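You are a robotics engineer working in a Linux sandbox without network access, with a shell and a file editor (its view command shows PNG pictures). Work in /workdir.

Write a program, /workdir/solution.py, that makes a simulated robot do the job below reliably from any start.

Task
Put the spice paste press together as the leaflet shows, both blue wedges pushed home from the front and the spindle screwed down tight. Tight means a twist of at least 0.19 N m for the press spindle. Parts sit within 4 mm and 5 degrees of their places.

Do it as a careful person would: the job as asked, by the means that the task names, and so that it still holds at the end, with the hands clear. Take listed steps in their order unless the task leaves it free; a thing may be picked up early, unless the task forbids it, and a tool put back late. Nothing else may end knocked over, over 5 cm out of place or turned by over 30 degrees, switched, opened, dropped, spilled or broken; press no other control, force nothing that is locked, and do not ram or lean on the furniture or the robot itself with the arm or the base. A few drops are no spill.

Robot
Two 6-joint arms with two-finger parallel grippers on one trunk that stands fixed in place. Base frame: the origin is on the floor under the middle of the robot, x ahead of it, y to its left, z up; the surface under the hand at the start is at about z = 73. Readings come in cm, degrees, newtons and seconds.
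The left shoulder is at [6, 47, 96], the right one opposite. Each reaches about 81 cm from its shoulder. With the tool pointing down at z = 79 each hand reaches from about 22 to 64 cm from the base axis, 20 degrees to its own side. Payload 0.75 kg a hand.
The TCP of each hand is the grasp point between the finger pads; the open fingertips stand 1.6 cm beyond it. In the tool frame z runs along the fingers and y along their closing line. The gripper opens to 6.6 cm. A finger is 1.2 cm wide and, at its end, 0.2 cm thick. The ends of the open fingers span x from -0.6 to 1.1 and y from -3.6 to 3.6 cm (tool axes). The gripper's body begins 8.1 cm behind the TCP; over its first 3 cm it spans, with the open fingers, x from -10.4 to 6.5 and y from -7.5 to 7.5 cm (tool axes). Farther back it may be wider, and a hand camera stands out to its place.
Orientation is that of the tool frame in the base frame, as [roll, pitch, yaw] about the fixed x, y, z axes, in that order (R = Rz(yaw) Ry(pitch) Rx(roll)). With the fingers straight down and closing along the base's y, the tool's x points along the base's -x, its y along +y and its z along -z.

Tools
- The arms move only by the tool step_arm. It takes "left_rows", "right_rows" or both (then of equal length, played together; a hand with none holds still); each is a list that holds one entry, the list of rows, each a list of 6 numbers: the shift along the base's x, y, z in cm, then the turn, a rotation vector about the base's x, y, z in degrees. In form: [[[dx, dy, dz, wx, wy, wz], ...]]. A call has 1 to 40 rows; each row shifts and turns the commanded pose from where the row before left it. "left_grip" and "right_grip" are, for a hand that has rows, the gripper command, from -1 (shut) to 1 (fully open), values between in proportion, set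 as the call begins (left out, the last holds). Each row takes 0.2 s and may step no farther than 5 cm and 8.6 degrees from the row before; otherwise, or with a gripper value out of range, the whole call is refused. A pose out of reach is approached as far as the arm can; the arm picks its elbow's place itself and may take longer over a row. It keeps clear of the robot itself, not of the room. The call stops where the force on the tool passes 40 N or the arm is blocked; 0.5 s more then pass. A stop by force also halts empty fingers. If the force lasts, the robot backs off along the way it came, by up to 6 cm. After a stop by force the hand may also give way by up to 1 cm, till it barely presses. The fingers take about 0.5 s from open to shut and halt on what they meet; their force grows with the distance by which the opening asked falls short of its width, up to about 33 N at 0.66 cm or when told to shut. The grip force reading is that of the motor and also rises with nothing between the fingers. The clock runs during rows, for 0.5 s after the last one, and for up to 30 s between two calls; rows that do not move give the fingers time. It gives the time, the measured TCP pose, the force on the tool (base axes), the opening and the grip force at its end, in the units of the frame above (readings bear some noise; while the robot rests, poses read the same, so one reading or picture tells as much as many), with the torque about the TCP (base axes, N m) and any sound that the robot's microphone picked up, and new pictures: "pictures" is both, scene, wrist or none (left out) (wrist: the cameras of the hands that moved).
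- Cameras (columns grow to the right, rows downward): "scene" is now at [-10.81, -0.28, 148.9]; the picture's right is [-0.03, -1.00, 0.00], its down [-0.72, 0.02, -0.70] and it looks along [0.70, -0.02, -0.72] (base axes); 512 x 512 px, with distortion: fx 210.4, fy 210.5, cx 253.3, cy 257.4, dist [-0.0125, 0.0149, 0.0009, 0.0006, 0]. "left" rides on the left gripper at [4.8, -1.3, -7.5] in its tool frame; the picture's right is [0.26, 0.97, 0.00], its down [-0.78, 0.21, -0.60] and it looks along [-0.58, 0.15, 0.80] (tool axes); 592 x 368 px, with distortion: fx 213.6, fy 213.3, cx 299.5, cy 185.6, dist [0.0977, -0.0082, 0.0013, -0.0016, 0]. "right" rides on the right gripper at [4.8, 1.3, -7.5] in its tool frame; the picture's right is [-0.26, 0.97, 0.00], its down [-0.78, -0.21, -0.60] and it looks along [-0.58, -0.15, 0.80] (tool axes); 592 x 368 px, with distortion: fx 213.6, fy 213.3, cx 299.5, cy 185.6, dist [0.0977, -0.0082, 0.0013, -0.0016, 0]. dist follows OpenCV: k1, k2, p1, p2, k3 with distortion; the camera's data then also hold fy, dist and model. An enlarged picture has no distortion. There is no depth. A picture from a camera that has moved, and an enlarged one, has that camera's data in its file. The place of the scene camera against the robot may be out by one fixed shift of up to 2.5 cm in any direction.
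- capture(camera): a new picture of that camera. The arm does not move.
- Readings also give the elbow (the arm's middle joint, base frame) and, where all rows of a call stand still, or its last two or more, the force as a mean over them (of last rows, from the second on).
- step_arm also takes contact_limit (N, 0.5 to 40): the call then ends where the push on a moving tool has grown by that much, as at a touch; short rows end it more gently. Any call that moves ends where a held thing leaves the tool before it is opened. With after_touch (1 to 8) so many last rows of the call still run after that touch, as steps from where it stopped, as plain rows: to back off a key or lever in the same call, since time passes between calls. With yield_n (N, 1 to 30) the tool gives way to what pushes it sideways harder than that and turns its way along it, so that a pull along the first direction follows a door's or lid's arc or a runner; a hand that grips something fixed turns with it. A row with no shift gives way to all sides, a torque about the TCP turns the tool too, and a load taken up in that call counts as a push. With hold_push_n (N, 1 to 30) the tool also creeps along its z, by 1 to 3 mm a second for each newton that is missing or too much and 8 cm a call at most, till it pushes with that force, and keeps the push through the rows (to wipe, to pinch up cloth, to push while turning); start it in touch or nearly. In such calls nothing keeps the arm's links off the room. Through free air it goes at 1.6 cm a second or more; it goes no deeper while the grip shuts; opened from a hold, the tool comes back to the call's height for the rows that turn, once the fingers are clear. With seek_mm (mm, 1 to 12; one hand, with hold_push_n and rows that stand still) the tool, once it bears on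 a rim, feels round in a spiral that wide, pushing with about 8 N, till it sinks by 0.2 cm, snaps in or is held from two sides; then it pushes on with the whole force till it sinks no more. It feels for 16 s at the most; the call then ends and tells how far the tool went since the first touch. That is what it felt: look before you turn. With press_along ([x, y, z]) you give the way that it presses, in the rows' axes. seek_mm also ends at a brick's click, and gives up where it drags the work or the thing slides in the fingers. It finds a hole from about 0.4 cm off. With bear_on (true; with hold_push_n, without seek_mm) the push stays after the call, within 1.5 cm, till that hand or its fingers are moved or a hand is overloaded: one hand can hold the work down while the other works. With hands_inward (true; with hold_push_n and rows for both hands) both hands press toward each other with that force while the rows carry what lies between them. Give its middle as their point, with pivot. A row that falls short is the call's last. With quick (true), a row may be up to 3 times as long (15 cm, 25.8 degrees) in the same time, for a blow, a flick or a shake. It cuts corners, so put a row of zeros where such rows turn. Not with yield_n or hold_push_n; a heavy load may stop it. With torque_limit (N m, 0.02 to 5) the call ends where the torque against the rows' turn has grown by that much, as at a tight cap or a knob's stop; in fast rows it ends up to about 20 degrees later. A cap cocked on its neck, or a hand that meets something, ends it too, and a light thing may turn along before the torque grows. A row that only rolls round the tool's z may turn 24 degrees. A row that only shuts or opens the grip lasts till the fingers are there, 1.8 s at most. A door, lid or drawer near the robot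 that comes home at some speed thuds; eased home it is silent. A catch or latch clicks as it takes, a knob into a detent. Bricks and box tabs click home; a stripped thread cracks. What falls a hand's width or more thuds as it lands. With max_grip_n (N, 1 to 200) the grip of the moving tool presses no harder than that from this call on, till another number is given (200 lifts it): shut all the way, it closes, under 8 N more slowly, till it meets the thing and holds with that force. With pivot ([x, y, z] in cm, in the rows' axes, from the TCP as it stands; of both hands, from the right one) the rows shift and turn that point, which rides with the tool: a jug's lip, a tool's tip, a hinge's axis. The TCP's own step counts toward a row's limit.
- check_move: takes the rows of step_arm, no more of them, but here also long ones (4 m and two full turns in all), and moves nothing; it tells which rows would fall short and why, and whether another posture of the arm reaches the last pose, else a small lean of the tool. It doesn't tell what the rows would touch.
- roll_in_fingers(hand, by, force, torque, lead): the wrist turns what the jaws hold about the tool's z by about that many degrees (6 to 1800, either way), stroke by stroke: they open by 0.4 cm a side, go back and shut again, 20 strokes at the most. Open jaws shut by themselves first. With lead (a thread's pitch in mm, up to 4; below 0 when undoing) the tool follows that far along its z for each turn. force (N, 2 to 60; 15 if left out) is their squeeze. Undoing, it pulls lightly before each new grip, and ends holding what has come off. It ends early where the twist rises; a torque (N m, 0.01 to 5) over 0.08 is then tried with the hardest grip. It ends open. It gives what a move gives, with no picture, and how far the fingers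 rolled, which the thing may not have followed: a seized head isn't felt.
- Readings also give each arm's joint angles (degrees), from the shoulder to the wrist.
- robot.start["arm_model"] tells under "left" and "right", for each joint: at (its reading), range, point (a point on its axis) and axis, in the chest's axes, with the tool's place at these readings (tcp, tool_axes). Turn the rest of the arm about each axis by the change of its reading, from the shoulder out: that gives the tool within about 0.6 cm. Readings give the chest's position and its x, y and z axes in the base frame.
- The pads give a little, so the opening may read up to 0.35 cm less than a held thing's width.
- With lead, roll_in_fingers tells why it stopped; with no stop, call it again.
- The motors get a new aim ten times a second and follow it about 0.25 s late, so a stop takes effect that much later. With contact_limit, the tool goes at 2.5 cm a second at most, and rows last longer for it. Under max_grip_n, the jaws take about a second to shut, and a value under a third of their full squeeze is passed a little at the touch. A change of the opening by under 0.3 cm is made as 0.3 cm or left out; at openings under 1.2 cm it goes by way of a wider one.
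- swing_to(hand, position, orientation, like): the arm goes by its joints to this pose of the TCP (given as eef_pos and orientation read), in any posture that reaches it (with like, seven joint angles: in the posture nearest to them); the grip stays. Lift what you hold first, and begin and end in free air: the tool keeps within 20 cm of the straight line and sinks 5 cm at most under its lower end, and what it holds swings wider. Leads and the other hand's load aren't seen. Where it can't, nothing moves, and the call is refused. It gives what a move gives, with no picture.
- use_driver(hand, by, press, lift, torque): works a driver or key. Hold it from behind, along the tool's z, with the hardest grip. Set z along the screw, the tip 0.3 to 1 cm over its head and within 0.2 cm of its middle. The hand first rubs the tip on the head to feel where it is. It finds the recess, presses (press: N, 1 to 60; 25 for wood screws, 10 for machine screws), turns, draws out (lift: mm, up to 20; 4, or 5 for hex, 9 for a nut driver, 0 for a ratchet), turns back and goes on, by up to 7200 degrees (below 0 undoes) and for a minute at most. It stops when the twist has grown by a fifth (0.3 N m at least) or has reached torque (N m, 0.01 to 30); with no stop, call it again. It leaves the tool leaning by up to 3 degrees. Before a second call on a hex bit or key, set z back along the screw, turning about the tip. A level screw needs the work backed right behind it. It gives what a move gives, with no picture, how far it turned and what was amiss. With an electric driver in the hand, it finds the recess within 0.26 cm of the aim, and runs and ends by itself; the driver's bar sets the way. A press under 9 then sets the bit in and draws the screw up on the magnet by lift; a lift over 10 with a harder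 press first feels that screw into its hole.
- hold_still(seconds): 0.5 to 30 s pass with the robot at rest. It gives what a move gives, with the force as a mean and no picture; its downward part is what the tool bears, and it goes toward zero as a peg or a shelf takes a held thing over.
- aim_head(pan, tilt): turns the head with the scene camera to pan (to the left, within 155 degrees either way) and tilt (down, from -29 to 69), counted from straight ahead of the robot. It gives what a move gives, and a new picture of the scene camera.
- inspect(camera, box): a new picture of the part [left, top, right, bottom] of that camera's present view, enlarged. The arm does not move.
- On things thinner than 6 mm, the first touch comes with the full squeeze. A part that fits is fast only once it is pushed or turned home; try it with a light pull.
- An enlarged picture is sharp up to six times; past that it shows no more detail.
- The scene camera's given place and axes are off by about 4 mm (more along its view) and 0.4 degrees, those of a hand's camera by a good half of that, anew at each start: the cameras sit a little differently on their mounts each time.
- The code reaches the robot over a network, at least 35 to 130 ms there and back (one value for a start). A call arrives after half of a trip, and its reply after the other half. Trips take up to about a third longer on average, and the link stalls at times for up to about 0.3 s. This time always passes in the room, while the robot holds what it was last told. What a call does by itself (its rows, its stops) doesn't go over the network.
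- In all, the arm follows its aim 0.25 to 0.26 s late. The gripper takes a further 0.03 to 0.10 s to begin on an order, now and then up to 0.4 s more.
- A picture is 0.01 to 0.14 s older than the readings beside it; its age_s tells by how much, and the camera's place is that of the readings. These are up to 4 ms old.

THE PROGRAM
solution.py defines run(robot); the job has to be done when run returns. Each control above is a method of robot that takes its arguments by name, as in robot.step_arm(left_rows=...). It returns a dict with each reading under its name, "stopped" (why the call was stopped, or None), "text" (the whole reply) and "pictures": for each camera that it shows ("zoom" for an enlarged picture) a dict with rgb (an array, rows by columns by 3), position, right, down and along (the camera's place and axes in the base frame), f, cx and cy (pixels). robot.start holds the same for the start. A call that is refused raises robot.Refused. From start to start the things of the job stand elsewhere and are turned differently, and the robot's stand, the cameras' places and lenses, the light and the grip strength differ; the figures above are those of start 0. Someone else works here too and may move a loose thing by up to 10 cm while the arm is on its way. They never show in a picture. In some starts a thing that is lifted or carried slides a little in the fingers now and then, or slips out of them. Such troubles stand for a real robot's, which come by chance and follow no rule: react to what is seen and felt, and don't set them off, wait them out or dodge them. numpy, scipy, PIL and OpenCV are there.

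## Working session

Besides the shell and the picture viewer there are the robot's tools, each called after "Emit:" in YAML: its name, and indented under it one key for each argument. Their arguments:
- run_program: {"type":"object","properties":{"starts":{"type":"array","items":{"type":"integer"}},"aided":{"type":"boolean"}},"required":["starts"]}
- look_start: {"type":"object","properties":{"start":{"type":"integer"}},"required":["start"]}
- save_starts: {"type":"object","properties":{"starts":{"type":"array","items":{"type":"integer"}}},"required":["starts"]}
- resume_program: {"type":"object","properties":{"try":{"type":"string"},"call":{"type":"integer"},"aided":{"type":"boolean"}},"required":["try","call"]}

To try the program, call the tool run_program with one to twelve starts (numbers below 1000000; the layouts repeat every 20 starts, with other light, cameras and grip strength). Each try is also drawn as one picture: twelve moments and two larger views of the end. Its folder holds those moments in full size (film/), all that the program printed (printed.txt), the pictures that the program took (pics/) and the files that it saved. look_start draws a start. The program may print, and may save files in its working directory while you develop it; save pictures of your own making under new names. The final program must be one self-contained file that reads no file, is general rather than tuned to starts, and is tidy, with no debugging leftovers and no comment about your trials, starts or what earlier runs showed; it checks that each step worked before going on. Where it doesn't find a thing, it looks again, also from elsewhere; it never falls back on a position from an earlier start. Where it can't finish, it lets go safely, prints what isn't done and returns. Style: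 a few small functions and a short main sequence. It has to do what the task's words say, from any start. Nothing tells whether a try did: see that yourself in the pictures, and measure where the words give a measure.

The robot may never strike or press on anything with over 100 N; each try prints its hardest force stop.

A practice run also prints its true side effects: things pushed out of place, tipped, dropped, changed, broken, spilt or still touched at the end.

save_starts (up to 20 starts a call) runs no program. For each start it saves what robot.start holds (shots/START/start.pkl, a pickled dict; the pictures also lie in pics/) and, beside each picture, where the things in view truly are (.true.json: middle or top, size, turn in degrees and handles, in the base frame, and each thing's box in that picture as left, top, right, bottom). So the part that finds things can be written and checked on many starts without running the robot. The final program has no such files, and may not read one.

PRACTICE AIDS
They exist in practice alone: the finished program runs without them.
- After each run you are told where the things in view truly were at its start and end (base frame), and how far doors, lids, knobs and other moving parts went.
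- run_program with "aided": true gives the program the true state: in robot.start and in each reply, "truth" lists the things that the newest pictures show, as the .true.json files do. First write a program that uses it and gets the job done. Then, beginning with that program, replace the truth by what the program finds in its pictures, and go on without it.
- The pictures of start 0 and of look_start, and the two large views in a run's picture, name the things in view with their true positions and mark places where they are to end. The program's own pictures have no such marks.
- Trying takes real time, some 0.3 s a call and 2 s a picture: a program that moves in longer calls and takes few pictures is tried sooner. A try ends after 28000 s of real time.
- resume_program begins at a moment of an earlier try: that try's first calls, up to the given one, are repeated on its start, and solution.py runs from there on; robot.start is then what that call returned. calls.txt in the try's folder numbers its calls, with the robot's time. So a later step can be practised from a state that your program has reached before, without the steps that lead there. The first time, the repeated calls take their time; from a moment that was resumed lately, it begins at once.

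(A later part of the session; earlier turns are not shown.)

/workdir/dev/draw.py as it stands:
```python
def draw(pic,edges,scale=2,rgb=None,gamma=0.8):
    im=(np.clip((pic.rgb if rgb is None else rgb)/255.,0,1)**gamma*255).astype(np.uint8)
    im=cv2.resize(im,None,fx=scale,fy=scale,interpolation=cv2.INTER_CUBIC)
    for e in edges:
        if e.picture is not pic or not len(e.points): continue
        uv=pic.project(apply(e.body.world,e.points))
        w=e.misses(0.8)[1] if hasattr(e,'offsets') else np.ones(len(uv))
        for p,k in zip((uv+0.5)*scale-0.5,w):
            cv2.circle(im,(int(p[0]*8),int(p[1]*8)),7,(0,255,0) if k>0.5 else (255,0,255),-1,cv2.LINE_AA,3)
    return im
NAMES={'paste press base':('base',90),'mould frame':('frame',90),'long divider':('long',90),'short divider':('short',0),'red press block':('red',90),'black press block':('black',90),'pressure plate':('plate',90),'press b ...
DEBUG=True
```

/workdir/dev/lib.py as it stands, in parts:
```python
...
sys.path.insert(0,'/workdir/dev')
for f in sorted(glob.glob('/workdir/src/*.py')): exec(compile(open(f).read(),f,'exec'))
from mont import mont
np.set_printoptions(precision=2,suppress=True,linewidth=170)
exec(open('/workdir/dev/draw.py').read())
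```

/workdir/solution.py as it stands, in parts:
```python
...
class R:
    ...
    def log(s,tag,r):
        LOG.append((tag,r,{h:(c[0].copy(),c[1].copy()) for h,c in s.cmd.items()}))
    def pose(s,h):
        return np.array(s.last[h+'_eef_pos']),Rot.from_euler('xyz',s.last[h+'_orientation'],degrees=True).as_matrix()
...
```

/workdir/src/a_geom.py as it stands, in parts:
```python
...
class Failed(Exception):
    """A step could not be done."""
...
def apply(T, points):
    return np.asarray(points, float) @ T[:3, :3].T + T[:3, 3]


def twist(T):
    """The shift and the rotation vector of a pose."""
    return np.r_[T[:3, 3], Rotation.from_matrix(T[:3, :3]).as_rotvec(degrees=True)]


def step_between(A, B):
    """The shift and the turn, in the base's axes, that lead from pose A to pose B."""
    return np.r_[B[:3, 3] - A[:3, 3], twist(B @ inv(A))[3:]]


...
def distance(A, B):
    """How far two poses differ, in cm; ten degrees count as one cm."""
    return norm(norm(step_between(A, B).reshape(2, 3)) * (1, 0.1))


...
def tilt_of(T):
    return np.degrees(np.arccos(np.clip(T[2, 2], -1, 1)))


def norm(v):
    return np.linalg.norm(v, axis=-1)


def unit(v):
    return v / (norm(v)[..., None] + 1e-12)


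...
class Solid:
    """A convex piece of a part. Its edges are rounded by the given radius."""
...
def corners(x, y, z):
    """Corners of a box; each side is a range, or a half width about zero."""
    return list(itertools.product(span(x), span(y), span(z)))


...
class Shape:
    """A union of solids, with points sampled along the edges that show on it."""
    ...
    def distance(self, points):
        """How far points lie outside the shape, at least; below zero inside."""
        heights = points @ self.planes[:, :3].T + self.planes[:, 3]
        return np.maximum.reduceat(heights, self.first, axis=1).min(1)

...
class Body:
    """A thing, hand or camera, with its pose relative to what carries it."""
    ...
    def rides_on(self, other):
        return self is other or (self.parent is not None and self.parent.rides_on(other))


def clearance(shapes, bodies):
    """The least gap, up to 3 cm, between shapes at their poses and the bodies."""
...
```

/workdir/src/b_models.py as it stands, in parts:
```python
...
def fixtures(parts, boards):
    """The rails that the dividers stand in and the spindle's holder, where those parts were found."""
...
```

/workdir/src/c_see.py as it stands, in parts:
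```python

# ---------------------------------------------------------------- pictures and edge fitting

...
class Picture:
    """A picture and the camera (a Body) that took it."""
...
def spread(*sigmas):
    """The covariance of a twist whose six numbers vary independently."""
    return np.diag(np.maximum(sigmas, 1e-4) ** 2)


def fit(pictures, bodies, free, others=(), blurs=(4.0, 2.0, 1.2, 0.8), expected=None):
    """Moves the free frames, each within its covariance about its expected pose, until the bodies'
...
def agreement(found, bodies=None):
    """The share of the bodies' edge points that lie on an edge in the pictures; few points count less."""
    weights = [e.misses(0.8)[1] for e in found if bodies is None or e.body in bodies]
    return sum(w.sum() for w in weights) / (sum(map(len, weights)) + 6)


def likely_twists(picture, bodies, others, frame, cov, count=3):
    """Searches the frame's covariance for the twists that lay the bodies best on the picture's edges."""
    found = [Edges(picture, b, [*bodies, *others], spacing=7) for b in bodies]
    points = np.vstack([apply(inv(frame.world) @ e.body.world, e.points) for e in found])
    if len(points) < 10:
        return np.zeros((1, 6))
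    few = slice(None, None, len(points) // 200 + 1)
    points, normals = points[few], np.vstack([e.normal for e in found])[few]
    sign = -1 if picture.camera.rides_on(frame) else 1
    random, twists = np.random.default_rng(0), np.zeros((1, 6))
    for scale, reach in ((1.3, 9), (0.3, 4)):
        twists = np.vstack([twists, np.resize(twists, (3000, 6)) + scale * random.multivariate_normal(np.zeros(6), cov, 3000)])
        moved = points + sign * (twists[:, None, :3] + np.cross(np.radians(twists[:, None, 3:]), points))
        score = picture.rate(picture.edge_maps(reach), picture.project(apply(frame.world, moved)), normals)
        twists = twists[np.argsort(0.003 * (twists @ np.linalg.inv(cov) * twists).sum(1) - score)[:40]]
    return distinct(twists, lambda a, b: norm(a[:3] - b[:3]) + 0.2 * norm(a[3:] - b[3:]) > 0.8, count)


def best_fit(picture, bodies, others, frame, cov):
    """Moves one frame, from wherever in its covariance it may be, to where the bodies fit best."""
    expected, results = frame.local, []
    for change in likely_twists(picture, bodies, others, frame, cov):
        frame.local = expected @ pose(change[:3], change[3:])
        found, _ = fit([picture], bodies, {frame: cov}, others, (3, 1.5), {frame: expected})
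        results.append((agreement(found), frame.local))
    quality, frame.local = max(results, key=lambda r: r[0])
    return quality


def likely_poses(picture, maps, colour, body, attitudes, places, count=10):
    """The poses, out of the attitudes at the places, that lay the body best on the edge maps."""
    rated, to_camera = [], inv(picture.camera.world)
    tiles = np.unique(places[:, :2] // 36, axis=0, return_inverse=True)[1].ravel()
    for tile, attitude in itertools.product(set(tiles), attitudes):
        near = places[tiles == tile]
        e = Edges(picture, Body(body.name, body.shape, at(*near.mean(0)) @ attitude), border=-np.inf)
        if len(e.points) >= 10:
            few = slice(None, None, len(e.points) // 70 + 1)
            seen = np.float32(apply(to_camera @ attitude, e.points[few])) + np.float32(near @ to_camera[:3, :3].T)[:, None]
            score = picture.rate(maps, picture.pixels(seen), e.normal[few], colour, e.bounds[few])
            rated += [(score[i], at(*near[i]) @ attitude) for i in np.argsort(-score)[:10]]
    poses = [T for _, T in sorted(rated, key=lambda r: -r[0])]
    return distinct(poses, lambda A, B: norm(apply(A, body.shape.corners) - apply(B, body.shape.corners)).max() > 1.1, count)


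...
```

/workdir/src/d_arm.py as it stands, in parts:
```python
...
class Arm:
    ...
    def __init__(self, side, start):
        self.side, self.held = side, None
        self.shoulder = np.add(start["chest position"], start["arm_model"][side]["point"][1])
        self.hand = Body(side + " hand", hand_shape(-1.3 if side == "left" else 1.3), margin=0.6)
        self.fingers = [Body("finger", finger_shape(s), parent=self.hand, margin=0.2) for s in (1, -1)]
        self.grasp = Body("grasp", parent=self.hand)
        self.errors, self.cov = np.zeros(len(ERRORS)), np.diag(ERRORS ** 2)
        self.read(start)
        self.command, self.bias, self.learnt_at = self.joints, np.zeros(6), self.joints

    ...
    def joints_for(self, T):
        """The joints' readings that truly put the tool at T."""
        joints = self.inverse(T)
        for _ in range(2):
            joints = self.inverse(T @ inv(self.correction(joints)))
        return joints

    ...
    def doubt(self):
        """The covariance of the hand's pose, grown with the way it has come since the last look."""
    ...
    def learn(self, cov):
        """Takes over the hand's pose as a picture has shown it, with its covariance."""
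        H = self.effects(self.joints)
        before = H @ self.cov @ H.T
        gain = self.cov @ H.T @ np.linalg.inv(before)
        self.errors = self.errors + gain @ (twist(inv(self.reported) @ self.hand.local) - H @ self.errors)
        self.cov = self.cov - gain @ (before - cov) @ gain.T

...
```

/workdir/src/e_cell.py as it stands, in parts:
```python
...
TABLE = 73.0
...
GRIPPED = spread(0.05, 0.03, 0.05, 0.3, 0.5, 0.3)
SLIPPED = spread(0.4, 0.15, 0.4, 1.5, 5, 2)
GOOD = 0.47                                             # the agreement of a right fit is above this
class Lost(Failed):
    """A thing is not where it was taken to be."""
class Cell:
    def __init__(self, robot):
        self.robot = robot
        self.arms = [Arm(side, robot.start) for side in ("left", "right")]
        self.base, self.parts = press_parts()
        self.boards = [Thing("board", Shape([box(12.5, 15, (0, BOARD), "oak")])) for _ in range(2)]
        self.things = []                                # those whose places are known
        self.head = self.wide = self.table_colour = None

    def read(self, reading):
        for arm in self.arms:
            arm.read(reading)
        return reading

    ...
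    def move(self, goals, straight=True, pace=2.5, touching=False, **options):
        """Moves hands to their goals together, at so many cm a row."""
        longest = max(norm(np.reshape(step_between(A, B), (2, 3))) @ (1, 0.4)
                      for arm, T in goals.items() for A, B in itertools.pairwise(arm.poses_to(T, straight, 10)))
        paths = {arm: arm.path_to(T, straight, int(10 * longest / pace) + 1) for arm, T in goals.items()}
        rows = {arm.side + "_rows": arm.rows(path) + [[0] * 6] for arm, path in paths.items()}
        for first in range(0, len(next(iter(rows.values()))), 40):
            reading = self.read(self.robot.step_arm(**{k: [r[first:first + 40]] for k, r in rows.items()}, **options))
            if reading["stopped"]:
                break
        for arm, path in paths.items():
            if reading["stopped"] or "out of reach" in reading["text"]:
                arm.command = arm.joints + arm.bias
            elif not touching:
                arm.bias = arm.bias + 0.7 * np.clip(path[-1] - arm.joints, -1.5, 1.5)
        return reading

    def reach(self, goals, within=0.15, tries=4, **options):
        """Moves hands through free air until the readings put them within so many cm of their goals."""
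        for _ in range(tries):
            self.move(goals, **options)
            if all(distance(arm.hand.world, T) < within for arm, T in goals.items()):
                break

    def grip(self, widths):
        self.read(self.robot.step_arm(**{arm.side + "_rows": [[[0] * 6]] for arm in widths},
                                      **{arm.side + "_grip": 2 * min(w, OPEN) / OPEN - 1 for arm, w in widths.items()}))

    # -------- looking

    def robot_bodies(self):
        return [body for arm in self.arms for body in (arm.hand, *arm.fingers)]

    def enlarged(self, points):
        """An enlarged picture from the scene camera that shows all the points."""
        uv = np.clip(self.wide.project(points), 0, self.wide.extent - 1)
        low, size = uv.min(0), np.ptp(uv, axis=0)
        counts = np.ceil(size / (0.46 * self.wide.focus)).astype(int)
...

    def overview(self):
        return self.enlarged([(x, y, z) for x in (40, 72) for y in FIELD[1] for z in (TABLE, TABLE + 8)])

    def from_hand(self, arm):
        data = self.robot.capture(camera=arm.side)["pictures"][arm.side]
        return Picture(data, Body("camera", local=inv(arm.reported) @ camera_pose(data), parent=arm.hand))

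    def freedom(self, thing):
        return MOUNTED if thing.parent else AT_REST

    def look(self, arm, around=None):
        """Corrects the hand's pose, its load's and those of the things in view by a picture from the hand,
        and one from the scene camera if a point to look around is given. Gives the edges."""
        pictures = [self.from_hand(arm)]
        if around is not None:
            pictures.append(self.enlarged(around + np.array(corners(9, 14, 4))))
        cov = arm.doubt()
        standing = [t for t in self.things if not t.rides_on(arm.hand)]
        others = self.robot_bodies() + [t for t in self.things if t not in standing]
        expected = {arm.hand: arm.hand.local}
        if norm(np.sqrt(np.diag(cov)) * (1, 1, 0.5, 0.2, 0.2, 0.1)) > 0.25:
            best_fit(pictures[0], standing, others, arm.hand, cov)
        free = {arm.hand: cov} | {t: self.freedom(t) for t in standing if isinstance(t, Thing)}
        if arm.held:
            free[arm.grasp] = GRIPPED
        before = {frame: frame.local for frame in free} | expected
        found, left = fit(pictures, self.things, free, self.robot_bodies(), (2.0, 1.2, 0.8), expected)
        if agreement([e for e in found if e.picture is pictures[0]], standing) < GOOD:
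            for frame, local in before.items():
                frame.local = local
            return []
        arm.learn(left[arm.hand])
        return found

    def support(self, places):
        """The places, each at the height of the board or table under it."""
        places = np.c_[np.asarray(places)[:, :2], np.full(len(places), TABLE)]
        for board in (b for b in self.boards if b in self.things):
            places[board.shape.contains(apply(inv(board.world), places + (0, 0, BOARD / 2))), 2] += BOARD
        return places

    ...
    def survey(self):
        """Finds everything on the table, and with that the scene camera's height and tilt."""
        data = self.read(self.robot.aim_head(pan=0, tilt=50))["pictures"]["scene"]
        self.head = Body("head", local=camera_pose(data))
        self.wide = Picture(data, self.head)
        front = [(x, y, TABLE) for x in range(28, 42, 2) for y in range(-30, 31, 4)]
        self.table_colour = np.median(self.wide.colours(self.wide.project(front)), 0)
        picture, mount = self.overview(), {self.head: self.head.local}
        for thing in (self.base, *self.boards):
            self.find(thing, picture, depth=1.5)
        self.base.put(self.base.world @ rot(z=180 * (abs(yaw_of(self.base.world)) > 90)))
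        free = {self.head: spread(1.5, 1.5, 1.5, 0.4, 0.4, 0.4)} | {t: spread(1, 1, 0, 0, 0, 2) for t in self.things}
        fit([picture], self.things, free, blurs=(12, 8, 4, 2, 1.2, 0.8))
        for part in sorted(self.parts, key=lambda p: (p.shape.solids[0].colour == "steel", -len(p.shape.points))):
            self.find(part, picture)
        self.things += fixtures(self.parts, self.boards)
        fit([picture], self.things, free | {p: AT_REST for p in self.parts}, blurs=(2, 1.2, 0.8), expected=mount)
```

```bash
cd /workdir && python3 - <<'E'
s=open('src/e_cell.py').read()
old=s[s.index('    def look(self'):s.index('    def support(self')]
new='''    def look(self, arm, around=None):
        """Corrects the hand's pose, its load's and those of the things in view by a picture from the hand,
        and one from the scene camera if a point to look around is given. Gives the edges."""
        pictures = [self.from_hand(arm)] + ([] if around is None else [self.close_up(around)])
        standing = [t for t in self.things if t is not arm.held]
        cov = arm.doubt()
        free = {arm.hand: cov} | {t: self.freedom(t) for t in standing if isinstance(t, Thing)}
        if arm.held:
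            free[arm.grasp] = GRIPPED
            if best_fit(pictures[:1], [arm.held], self.robot_bodies(), arm.grasp, GRIPPED, 0) < 0.55:
                best_fit(pictures[:1], [arm.held], self.robot_bodies(), arm.grasp, SLIPPED)
        before = {frame: frame.local for frame in free}
        if norm(np.sqrt(np.diag(cov)) * (1, 1, 0.5, 0.2, 0.2, 0.1)) > 0.25:
            best_fit(pictures[:1], standing, self.robot_bodies() + self.things, arm.hand, cov)
        found, left = fit(pictures, self.things, free, self.robot_bodies(), (2.0, 1.2, 0.8), before)
        DEBUG and self.log(arm, pictures, found, before, cov)
        if agreement([e for e in found if e.picture is pictures[0]], standing) < GOOD:
            for frame, local in before.items():
                frame.local = local
            return []
        arm.learn(left[arm.hand])
        return found

    def locate(self, thing, cov):
        """Corrects a thing's pose within the covariance by the scene camera. Gives the agreement."""
        bodies = [t for t in self.things if t.rides_on(thing)]
        return best_fit([self.close_up(apply(thing.world, thing.shape.middle))], bodies,
                        self.robot_bodies() + self.things, thing, cov)

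'''
s=s.replace(old,new)
s=s.replace('''    def overview(self):''','''    def close_up(self, point):
        return self.enlarged(point + np.array(corners(8, 14, 6)))

    def overview(self):''')
s=s.replace('''        self.things += fixtures(self.parts, self.boards)
''','''        self.things += fixtures(self.parts, self.boards)
        back = max(apply(b.world, b.shape.corners)[:, 0].max() for b in self.boards) + 3
        self.limits.append(Body("whatever stands behind the boards", Shape([box((back, 150), 150, (0, 200))], pitch=50)))
''')
s=s.replace('''        self.head = self.wide''','''        self.limits = [Body("table", Shape([box(150, 150, (0, TABLE))], pitch=50))]
        self.head = self.wide''')
s=s.replace('''    # -------- looking
''','''    def obstacles(self, arm, but=None):
        """What the arm has to keep clear of, but for one thing and what rides on it."""
        bodies = self.limits + self.things + self.robot_bodies()
        return [b for b in bodies if not b.rides_on(arm.hand) and not b.rides_on(but)]

    # -------- looking
''')
open('src/e_cell.py','w').write(s)
s=open('src/c_see.py').read()
old=s[s.index('def best_fit('):s.index('def likely_poses(')]
new='''def best_fit(pictures, bodies, others, frame, cov, guesses=3):
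    """Moves one frame, from wherever in its covariance it may be, to where the bodies fit best.
    Gives the agreement."""
    expected, results = frame.local, []
    for change in likely_twists(pictures[0], bodies, others, frame, cov, guesses) if guesses else [np.zeros(6)]:
        frame.local = expected @ pose(change[:3], change[3:])
        found, _ = fit(pictures, bodies, {frame: cov}, others, (3, 1.5, 0.9), {frame: expected})
        results.append((agreement(found), frame.local))
    quality, frame.local = max(results, key=lambda r: r[0])
    return quality


'''
s=s.replace(old,new).replace("frame, cov, count=3):","frame, cov, count):")
open('src/c_see.py','w').write(s)
E
cat > src/f_plan.py <<'E'


# ---------------------------------------------------------------- choosing grips and routes

PAD = 0.35                                              # the pads' middle along the tool's x
FAR, NEAR = 8.0, 3.0                                    # how far from a grip the hand stops to look
LIFT = 4.5


def tool_poses(thing):
    """Every way to hold a thing: the tool's pose in the thing's frame, and the width between the pads."""
    for (point, axis, width), sign, lean in itertools.product(thing.grips, (1, -1), np.arange(-180, 180, 7.5)):
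        y, z = sign * axis, rot(*axis * lean)[:3, :3] @ -Z
        G = at(*point)
        G[:3, :3] = np.c_[np.cross(y, z), y, z]
        yield G @ at(x=-PAD), width


def grip_cost(cell, arm, thing, G, width, stations, limit):
    """How awkward it is to hold the thing by G at all the stations; infinite where it is beyond the limit."""
    tools = [T @ G for T in stations] + [stations[0] @ G @ at(z=-FAR)]
    leans = [180 - tilt_of(T) for T in tools]
    cost = 0.02 * np.mean(leans) if max(leans) < 72 else np.inf
    slack = np.inf
    for T in tools:
        if cost + 0.1 * max(0, 14 - slack) >= limit or slack < 0:
            return np.inf
        slack = min(slack, arm.slack(T))
    cost += 0.1 * max(0, 14 - slack)
    riders = [t for t in cell.things if t.rides_on(thing)]
    if cost >= limit or slack < 0 or clearance(arm.shapes(thing.world @ G, width + 1.2), riders) < 0.05:
        return np.inf
    gap = min(clearance(arm.shapes(T, width + 1.2), cell.obstacles(arm, but=thing)) for T in tools)
    return cost + 2 * max(0, 1.2 - gap) if gap > 0.15 else np.inf


def choose_grip(cell, thing, arms, ways, allowed=lambda G: True):
    """The easiest arm, grip and way, out of ways that each list the poses the thing has to be held in."""
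    best = np.inf, None
    options = sorted(tool_poses(thing), key=lambda g: -tilt_of(thing.world @ g[0]))
    for (G, width), arm, way in itertools.product(options, arms, ways):
        cost = grip_cost(cell, arm, thing, G, width, ways[way], best[0]) if allowed(G) else np.inf
        if cost < best[0]:
            best = cost, (arm, G, width, way)
    if best[1] is None:
        raise Failed(f"no way was found to hold the {thing.name}")
    DEBUG and print("grip", thing.name, arm_text(*best[1]), "cost %.2f" % best[0])
    return best[1]


def raised(arm, T, rise):
    """The pose so much higher, and as much nearer to the shoulder as the arm's reach needs."""
    inward = unit((arm.shoulder - T[:3, 3]) * (1, 1, 0))
    poses = [at(*Z * rise + inward * pull) @ T for pull in range(0, rise + 1, 2)]
    return next((P for P in poses if arm.slack(P) > 3), poses[-1])


def room(cell, arm, T):
    """The gap between the hand, with its load, and everything else, if the tool were at T."""
    shapes = arm.shapes(T, arm.width)
    if arm.held:
        shapes.append((arm.held.shape, T @ inv(arm.hand.world) @ arm.held.world))
    return clearance(shapes, cell.obstacles(arm))


def route(cell, arm, goal):
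    """The lowest way to the goal that keeps clear of everything, as poses to swing through."""
    start = arm.hand.world
    ends = room(cell, arm, start), room(cell, arm, goal)

    def clear(A, B):
        path = np.linspace(arm.joints_for(A), arm.joints_for(B), int(distance(A, B) / 2.5) + 2)
        for T in map(arm.pose_at, path[1:]):
            needed = min(2.5, *(gap - 0.4 + 0.15 * distance(T, end) for gap, end in zip(ends, (start, goal))))
            if room(cell, arm, T) < needed:
                return False
        return True

    for up, down in sorted(itertools.product(range(0, 25, 4), repeat=2), key=lambda r: (max(r), sum(r))):
        poses = [start, raised(arm, start, up), raised(arm, goal, down), goal]
        if min(map(arm.slack, poses[1:3])) > -4 and all(clear(*poses[k:k + 2]) for k in (1, 0, 2)):
            return poses[1 + (up == 0):4 - (down == 0)]
    raise Failed(f"the {arm.side} hand found no clear way")


def travel(cell, arm, goal):
    for T in route(cell, arm, goal):
        cell.reach({arm: T}, within=1.0, tries=2, straight=False, pace=3.0 if arm.held else 4.5)


def park(cell, arm):
    goal = at(24, np.sign(arm.shoulder[1]) * 44, 104) @ rot(y=180)
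    if distance(arm.hand.world, goal) > 5:
        travel(cell, arm, goal)
E
cat > src/g_job.py <<'E'


# ---------------------------------------------------------------- the steps

WORKPLACE = at(34, 2.5, TABLE)                          # where both arms reach the press from above


def approach(cell, arm, thing, G, width):
    """Brings the open fingers around the thing, looking twice on the way."""
    cell.grip({arm: width + 2.2})
    travel(cell, arm, thing.world @ G @ at(z=-FAR))
    for back in (NEAR, 0):
        if agreement(cell.look(arm), [thing]) < GOOD:
            raise Lost(f"the {thing.name} is not where it was")
        cell.reach({arm: thing.world @ G @ at(z=-back)}, within=0.15 + 0.05 * back)


def withdraw(cell, arms, widths):
    """Opens the fingers and draws the hands back along them."""
    cell.grip({arm: width + 1.2 for arm, width in zip(arms, widths)})
    cell.reach({arm: arm.hand.world @ at(z=-1.0) for arm in arms}, within=1, tries=1)
    cell.reach({arm: arm.hand.world @ at(z=-4.5) for arm in arms}, within=1, tries=2)


def slide_base(cell, stations):
    """Slides the base through the stations by both its posts."""
    base, holds = cell.base, {}
    for arm in cell.arms:
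        holds[arm] = choose_grip(cell, base, [arm], {0: [base.world, *stations]},
                                 allowed=lambda G: G[1, 3] * arm.shoulder[1] > 0)[1:3]
        approach(cell, arm, base, *holds[arm])
    cell.grip({arm: 0 for arm in cell.arms})
    for T in stations:
        cell.reach({arm: T @ G for arm, (G, _) in holds.items()}, within=1.0, tries=3, pace=1.5)
        DEBUG and print("slid", [(step_between(T @ G, arm.hand.world), arm.width) for arm, (G, _) in holds.items()])
    left, right = (apply(arm.hand.world @ inv(G), (0, G[1, 3], 0)) for arm, (G, _) in holds.items())
    across = left - right
    base.put(at(*(left + right)[:2] / 2, TABLE) @ rot(z=np.degrees(np.arctan2(-across[0], across[1]))))
    withdraw(cell, cell.arms, [width for _, width in holds.values()])
    for arm in cell.arms:
        arm.bias = np.zeros(6)
    if cell.locate(base, spread(1, 1, 0, 0, 0, 3)) < GOOD or distance(base.world, stations[-1]) > 3:
        raise Lost("the base did not follow the hands")


def in_hand(arm, T):
    """The tool's pose that puts its load at T."""
    return T @ inv(arm.held.world) @ arm.hand.world


def pick(cell, part):
    ways = {turn: [part.world, at(z=LIFT) @ part.world] + [part.goal(gap, turn) for gap in (0, part.entry, part.entry + 3)]
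            for turn in part.turns}
    arm, G, width, turn = choose_grip(cell, part, cell.arms, ways)
    for other in cell.arms:
        if other is not arm:
            park(cell, other)
    approach(cell, arm, part, G, width)
    cell.grip({arm: 0})
    DEBUG and print("closed", arm.width, width)
    if abs(arm.width + 0.1 - width) > 0.4:
        raise Lost(f"the fingers missed the {part.name}")
    arm.held, arm.grasp.local, part.parent, part.local = part, np.eye(4), arm.grasp, inv(G)
    cell.reach({arm: at(z=LIFT) @ arm.hand.world}, within=1, tries=2, pace=1.5)
    cell.look(arm)
    return arm, turn


def offset(part, turn):
    """How far the part is out along its way in, and how far any of it is off that line."""
    T = inv(part.goal(0, turn)) @ part.world
    moved = apply(T, part.shape.corners) - part.shape.corners
    out = moved @ part.way_out
    front = part.shape.corners @ part.way_out < (part.shape.corners @ part.way_out).min() + 0.5
    return out[front].mean(), norm(moved - out[:, None] * part.way_out)[front].max()


def align(cell, arm, gap, turn, within, tries):
    """Holds the load so far before its seat, looking and correcting until it is in line."""
    part = arm.held
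    for _ in range(tries):
        cell.reach({arm: in_hand(arm, part.goal(gap, turn))}, within=0.6 * within, tries=5, pace=1.5)
        cell.look(arm, part.goal(gap)[:3, 3])
        out, off = offset(part, turn)
        DEBUG and print("  align %.2f: out %.2f off %.2f" % (gap, out, off), twist(inv(part.goal(gap, turn)) @ part.world))
        if off < within and abs(out - gap) < 2 * within + 0.1:
            break


def insert(cell, arm, turn):
    part = arm.held
    gaps = np.arange(part.entry + 2.5, 16)
    tight = [gap for gap in gaps if room(cell, arm, in_hand(arm, part.goal(gap, turn))) < 1.6]
    top = max(tight, default=gaps[0] - 1) + 1
    travel(cell, arm, in_hand(arm, part.goal(top, turn)))
    cell.look(arm, part.goal(top)[:3, 3])
    for gap in np.linspace(top, part.entry + 1.5, int((top - part.entry) / 5) + 2)[:-1]:
        align(cell, arm, gap, turn, 0.35, 3)
    align(cell, arm, part.entry + 1.2, turn, 0.2, 2)
    for attempt in range(6):
        align(cell, arm, part.entry + 0.35, turn, 0.07, 4)
        cell.move({arm: in_hand(arm, part.goal(part.entry - 0.8, turn))}, pace=0.4, touching=True)
        cell.look(arm, part.goal()[:3, 3])
        out, off = offset(part, turn)
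        DEBUG and print("  peck: out %.2f off %.2f" % (out, off), twist(inv(part.goal(0, turn)) @ part.world))
        if out < part.entry - 0.3:
            break
    else:
        raise Failed(f"the {part.name} did not go in")
    cell.move({arm: in_hand(arm, part.goal(-0.5, turn))}, pace=0.6, touching=True)
    cell.look(arm, part.goal()[:3, 3])
    DEBUG and print("  home: out %.2f off %.2f" % offset(part, turn), twist(inv(part.goal(0, turn)) @ part.world))


def mount(cell, part):
    arm, turn = pick(cell, part)
    DEBUG and checkpoint(cell, "picked " + part.name)
    insert(cell, arm, turn)
    part.put(part.goal(0, turn), part.host)
    arm.held = None
    withdraw(cell, [arm], [arm.width])
    cell.look(arm, part.goal()[:3, 3])
    DEBUG and print("  left: out %.2f off %.2f" % offset(part, turn))
E
cat > dev/debug.py <<'E'


# ================= DEV ONLY
import pickle, time, traceback, os, sys
np.set_printoptions(precision=2,suppress=True,linewidth=200)
class Spy:
    def __init__(s,robot,n=0): s.r=robot; s.start=robot.start; s.n=n; s.Refused=robot.Refused; s.truth=None; s.calls=[]
    def __getattr__(s,name):
        f=getattr(s.r,name)
        def g(**k):
            r=f(**k); s.n+=1
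            if r.get('truth'): s.truth=r['truth']
            s.calls.append((s.n,name,k,{a:b for a,b in r.items() if a!='pictures'}))
            if r['stopped'] or 'out of reach' in r['text'] or 'sound' in r['text'] or 'heard' in r['text']: print(f'   !! call {s.n} {name}',r['stopped'],[l for l in r['text'].split('\n') if not l.startswith(('left_','right_','chest','head','time','left joints','right joints'))])
            s.last=r
            return r
        return g
def arm_text(arm,G,width,way): return f'{arm.side} at {G[:3,3]} x {G[:3,0]} z {G[:3,2]} turn {way}'
LOOKS=[0]
def _log(self,arm,pictures,found,before,cov):
    LOOKS[0]+=1
    st=[t for t in self.things if t is not arm.held]
    txt=f'    look@{self.robot.n} {arm.side[0]} '
    for p in pictures:
        f=[e for e in found if e.picture is p]
        txt+=f'[{agreement(f,st):.2f}/{sum(len(e.points) for e in f if e.body is not arm.held)}'+(f' held {agreement(f,[arm.held]):.2f}/{sum(len(e.points) for e in f if e.body is arm.held)}' if arm.held else '')+'] '
    txt+=f'd{twist(inv(before[arm.hand])@arm.hand.local)} s{np.sqrt(np.diag(cov))[[0,3]]}'
    if arm.held: txt+=f' grasp{twist(arm.grasp.local)}'
    print(txt)
    ims=[draw(p,found,1.5 if k==0 else 552/p.extent[1]) for k,p in enumerate(pictures)]
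    h=min(i.shape[0] for i in ims)
    cv2.imwrite(f'look{self.robot.n:04d}.jpg',np.hstack([i[:h] for i in ims])[:,:,::-1])
    CAL.append((arm.side,arm.joints,arm.reported,arm.hand.local,agreement(found)))
CAL=[]
Cell.log=_log
def _plain(cell):
    bodies=[cell.base,*cell.parts,*cell.boards,*[b for a in cell.arms for b in (a.grasp,a.hand)]]
    ix=lambda b: None if b is None else bodies.index(b)
    return dict(n=cell.robot.n,poses=[(b.local,ix(b.parent)) for b in bodies],fix=[(t.local,ix(t.parent),[(s.corners,s.colour,s.radius) for s in t.shape.solids]) for t in cell.things if t.name=='fixture'],
      known=[ix(t) for t in cell.things if t.name!='fixture'],arms=[(a.errors,a.cov,a.command,a.bias,a.learnt_at,ix(a.held)) for a in cell.arms],
      head=cell.head.local,wide=dict(rgb=cell.wide.rgb.astype(np.uint8),f=cell.wide.focus[0],fy=cell.wide.focus[1],cx=cell.wide.centre[0],cy=cell.wide.centre[1],dist=cell.wide.dist),tc=cell.table_colour,
      back=cell.limits[-1].shape.corners[:,0].min(),home=getattr(cell,'home',None),start={k:v for k,v in cell.robot.start.items() if k in('arm_model',)})
def checkpoint(cell,name):
    print(f'== {name}: call {cell.robot.n} t={time.time()-T0:.0f}s')
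    pickle.dump(_plain(cell),open(f'cp{cell.robot.n:04d}.pkl','wb'))
def restore(robot,path):
    d=pickle.load(open(path,'rb')); spy=Spy(robot,d['n'])
    spy.start={**robot.start,**d['start']}
    if 'left_eef_pos' not in spy.start:
        spy.start={**spy.step_arm(left_rows=[[[0]*6]]),**d['start']}
    cell=Cell(spy)
    bodies=[cell.base,*cell.parts,*cell.boards,*[b for a in cell.arms for b in (a.grasp,a.hand)]]
    for b,(T,p) in zip(bodies,d['poses']): b.local,b.parent=T,None if p is None else bodies[p]
    cell.things=[bodies[i] for i in d['known']]+[Body('fixture',Shape([Solid(*s) for s in S]),T,bodies[p]) for T,p,S in d['fix']]
    for a,v in zip(cell.arms,d['arms']):
        a.errors,a.cov,a.command,a.bias,a.learnt_at=v[:5]; a.held=None if v[5] is None else bodies[v[5]]; a.read(spy.start)
    cell.head=Body('head',local=d['head']); cell.wide=Picture(d['wide'],cell.head); cell.table_colour=d['tc']; cell.home=d['home']
    cell.limits.append(Body('back',Shape([box((d['back'],150),150,(0,200))],pitch=50)))
    return cell
T0=time.time()
def guarded(main):
    def run(robot):
        spy=[None]
        try: main(robot,spy)
        except Exception: traceback.print_exc(file=sys.stdout)
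        if spy[0] is not None: pickle.dump((spy[0].robot.calls,CAL),open('calls.pkl','wb'))
        print('real time',round(time.time()-T0))
    return run
E
cat > dev/build.py <<'E'
import glob,sys,re
src=''.join(open(f).read() for f in sorted(glob.glob('/workdir/src/*.py')))
if len(sys.argv)>1:
    src+='\n\n'+open('/workdir/dev/draw.py').read()+open('/workdir/dev/debug.py').read()+open(sys.argv[1]).read()
else:
    src=re.sub(r'^ *DEBUG and .*\n','',src,flags=re.M)
open('/workdir/solution.py','w').write(src); compile(src,'s','exec'); print(len(src.split('\n')),'lines')
E
cat > dev/t1.py <<'E'
@guarded
def run(robot,spy):
    cell=spy[0]=Cell(Spy(robot))
    for arm in cell.arms: park(cell,arm)
    cell.survey(); print()
    cell.home=cell.base.world
    checkpoint(cell,'surveyed')
    slide_base(cell,[at(WORKPLACE[0,3],cell.home[1,3],TABLE),WORKPLACE])
    print(twist(cell.base.world))
    checkpoint(cell,'slid')
    for part in cell.parts[:1]:
        mount(cell,part); checkpoint(cell,'mounted '+part.name)
E
python3 dev/build.py dev/t1.py
```

```text
1211 lines
```

Emit:
run_program:
  starts: [0]

```text
start 0: the program ran to its end; ended at 32 s after 10 calls; force stops 0; side effects: none; picture: runs/012_start0/film.png
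truly, at the start (base frame, cm): paste press base middle [52.0, 2.0, 80.7], turned -90.0 degrees; mould frame middle [64.2, 37.5, 75.5], turned -90.0 degrees; long divider middle [54.5, 37.5, 75.5], turned -90.0 degrees; short divider middle [48.8, 37.5, 75.5], turned -90.0 degrees; red press block middle [48.4, -17.4, 76.1], turned 2.0 degrees; red press block middle [49.0, -32.2, 76.1], turned 2.0 degrees; black press block middle [48.7, -24.8, 76.1], turned 2.0 degrees; black press block middle [49.3, -39.6, 76.1], turned 2.0 degrees; pressure plate middle [66.0, -27.7, 74.9], turned -88.0 degrees; press beam middle [57.5, -28.1, 74.9], turned -88.0 degrees; locking wedge middle [51.9, 25.0, 74.7], turned -90.0 degrees; locking wedge middle [51.9, 19.8, 74.7], turned -90.0 degrees; press spindle middle [64.5, 22.0, 77.9], turned -90.0 degrees; parts board middle [58.0, 31.5, 75.4], turned -90.0 degrees; parts board middle [57.5, -28.1, 73.4], turned -88.0 degrees
truly, at the end (base frame, cm): paste press base middle [52.0, 2.0, 80.7], turned -90.0 degrees; mould frame middle [64.2, 37.5, 75.5], turned -90.0 degrees; long divider middle [54.5, 37.5, 75.5], turned -90.0 degrees; short divider middle [48.8, 37.5, 75.5], turned -90.0 degrees; red press block middle [48.4, -17.4, 76.1], turned 2.0 degrees; red press block middle [49.0, -32.2, 76.1], turned 2.0 degrees; black press block middle [48.7, -24.8, 76.1], turned 2.0 degrees; black press block middle [49.3, -39.6, 76.1], turned 2.0 degrees; pressure plate middle [66.0, -27.7, 74.9], turned -88.0 degrees; press beam middle [57.5, -28.1, 74.9], turned -88.0 degrees; locking wedge middle [51.9, 25.0, 74.7], turned -90.0 degrees; locking wedge middle [51.9, 19.8, 74.7], turned -90.0 degrees; parts board middle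 [58.0, 31.5, 75.4], turned -90.0 degrees; paste press leaflet middle [82.7, 29.8, 86.3], turned -90.0 degrees; parts board middle [57.5, -28.1, 73.4], turned -88.0 degrees
base 1.21 board 1.6 board 1.58 mould 1.34 spind 1.17 beam 1.45 red b 1.39 red b 1.27 black 1.31 black 1.29 wedge 1.43 wedge 1.43 press 1.16 long  1.22 short 1.21 
== surveyed: call 6 t=24s
grip base left at [0.   9.7  6.17] x [ 0.    0.87 -0.5 ] z [ 0.   -0.5  -0.87] turn 0 cost 0.60
    look@10 l [0.00/0] d[ 0.  0.  0.  0.  0. -0.] s[2.2  2.68]
Traceback (most recent call last):
  File "solution.py", line 1194, in run
    try: main(robot,spy)
         ~~~~^^^^^^^^^^^
  File "solution.py", line 1206, in run
    slide_base(cell,[at(WORKPLACE[0,3],cell.home[1,3],TABLE),WORKPLACE])
    ~~~~~~~~~~^^^^^^^^^^^^^^^^^^^^^^^^^^^^^^^^^^^^^^^^^^^^^^^^^^^^^^^^^^
  File "solution.py", line 1024, in slide_base
    approach(cell, arm, base, *holds[arm])
    ~~~~~~~~^^^^^^^^^^^^^^^^^^^^^^^^^^^^^^
  File "solution.py", line 1007, in approach
    raise Lost(f"the {thing.name} is not where it was")
<run_path>.Lost: the base is not where it was
real time 41
```

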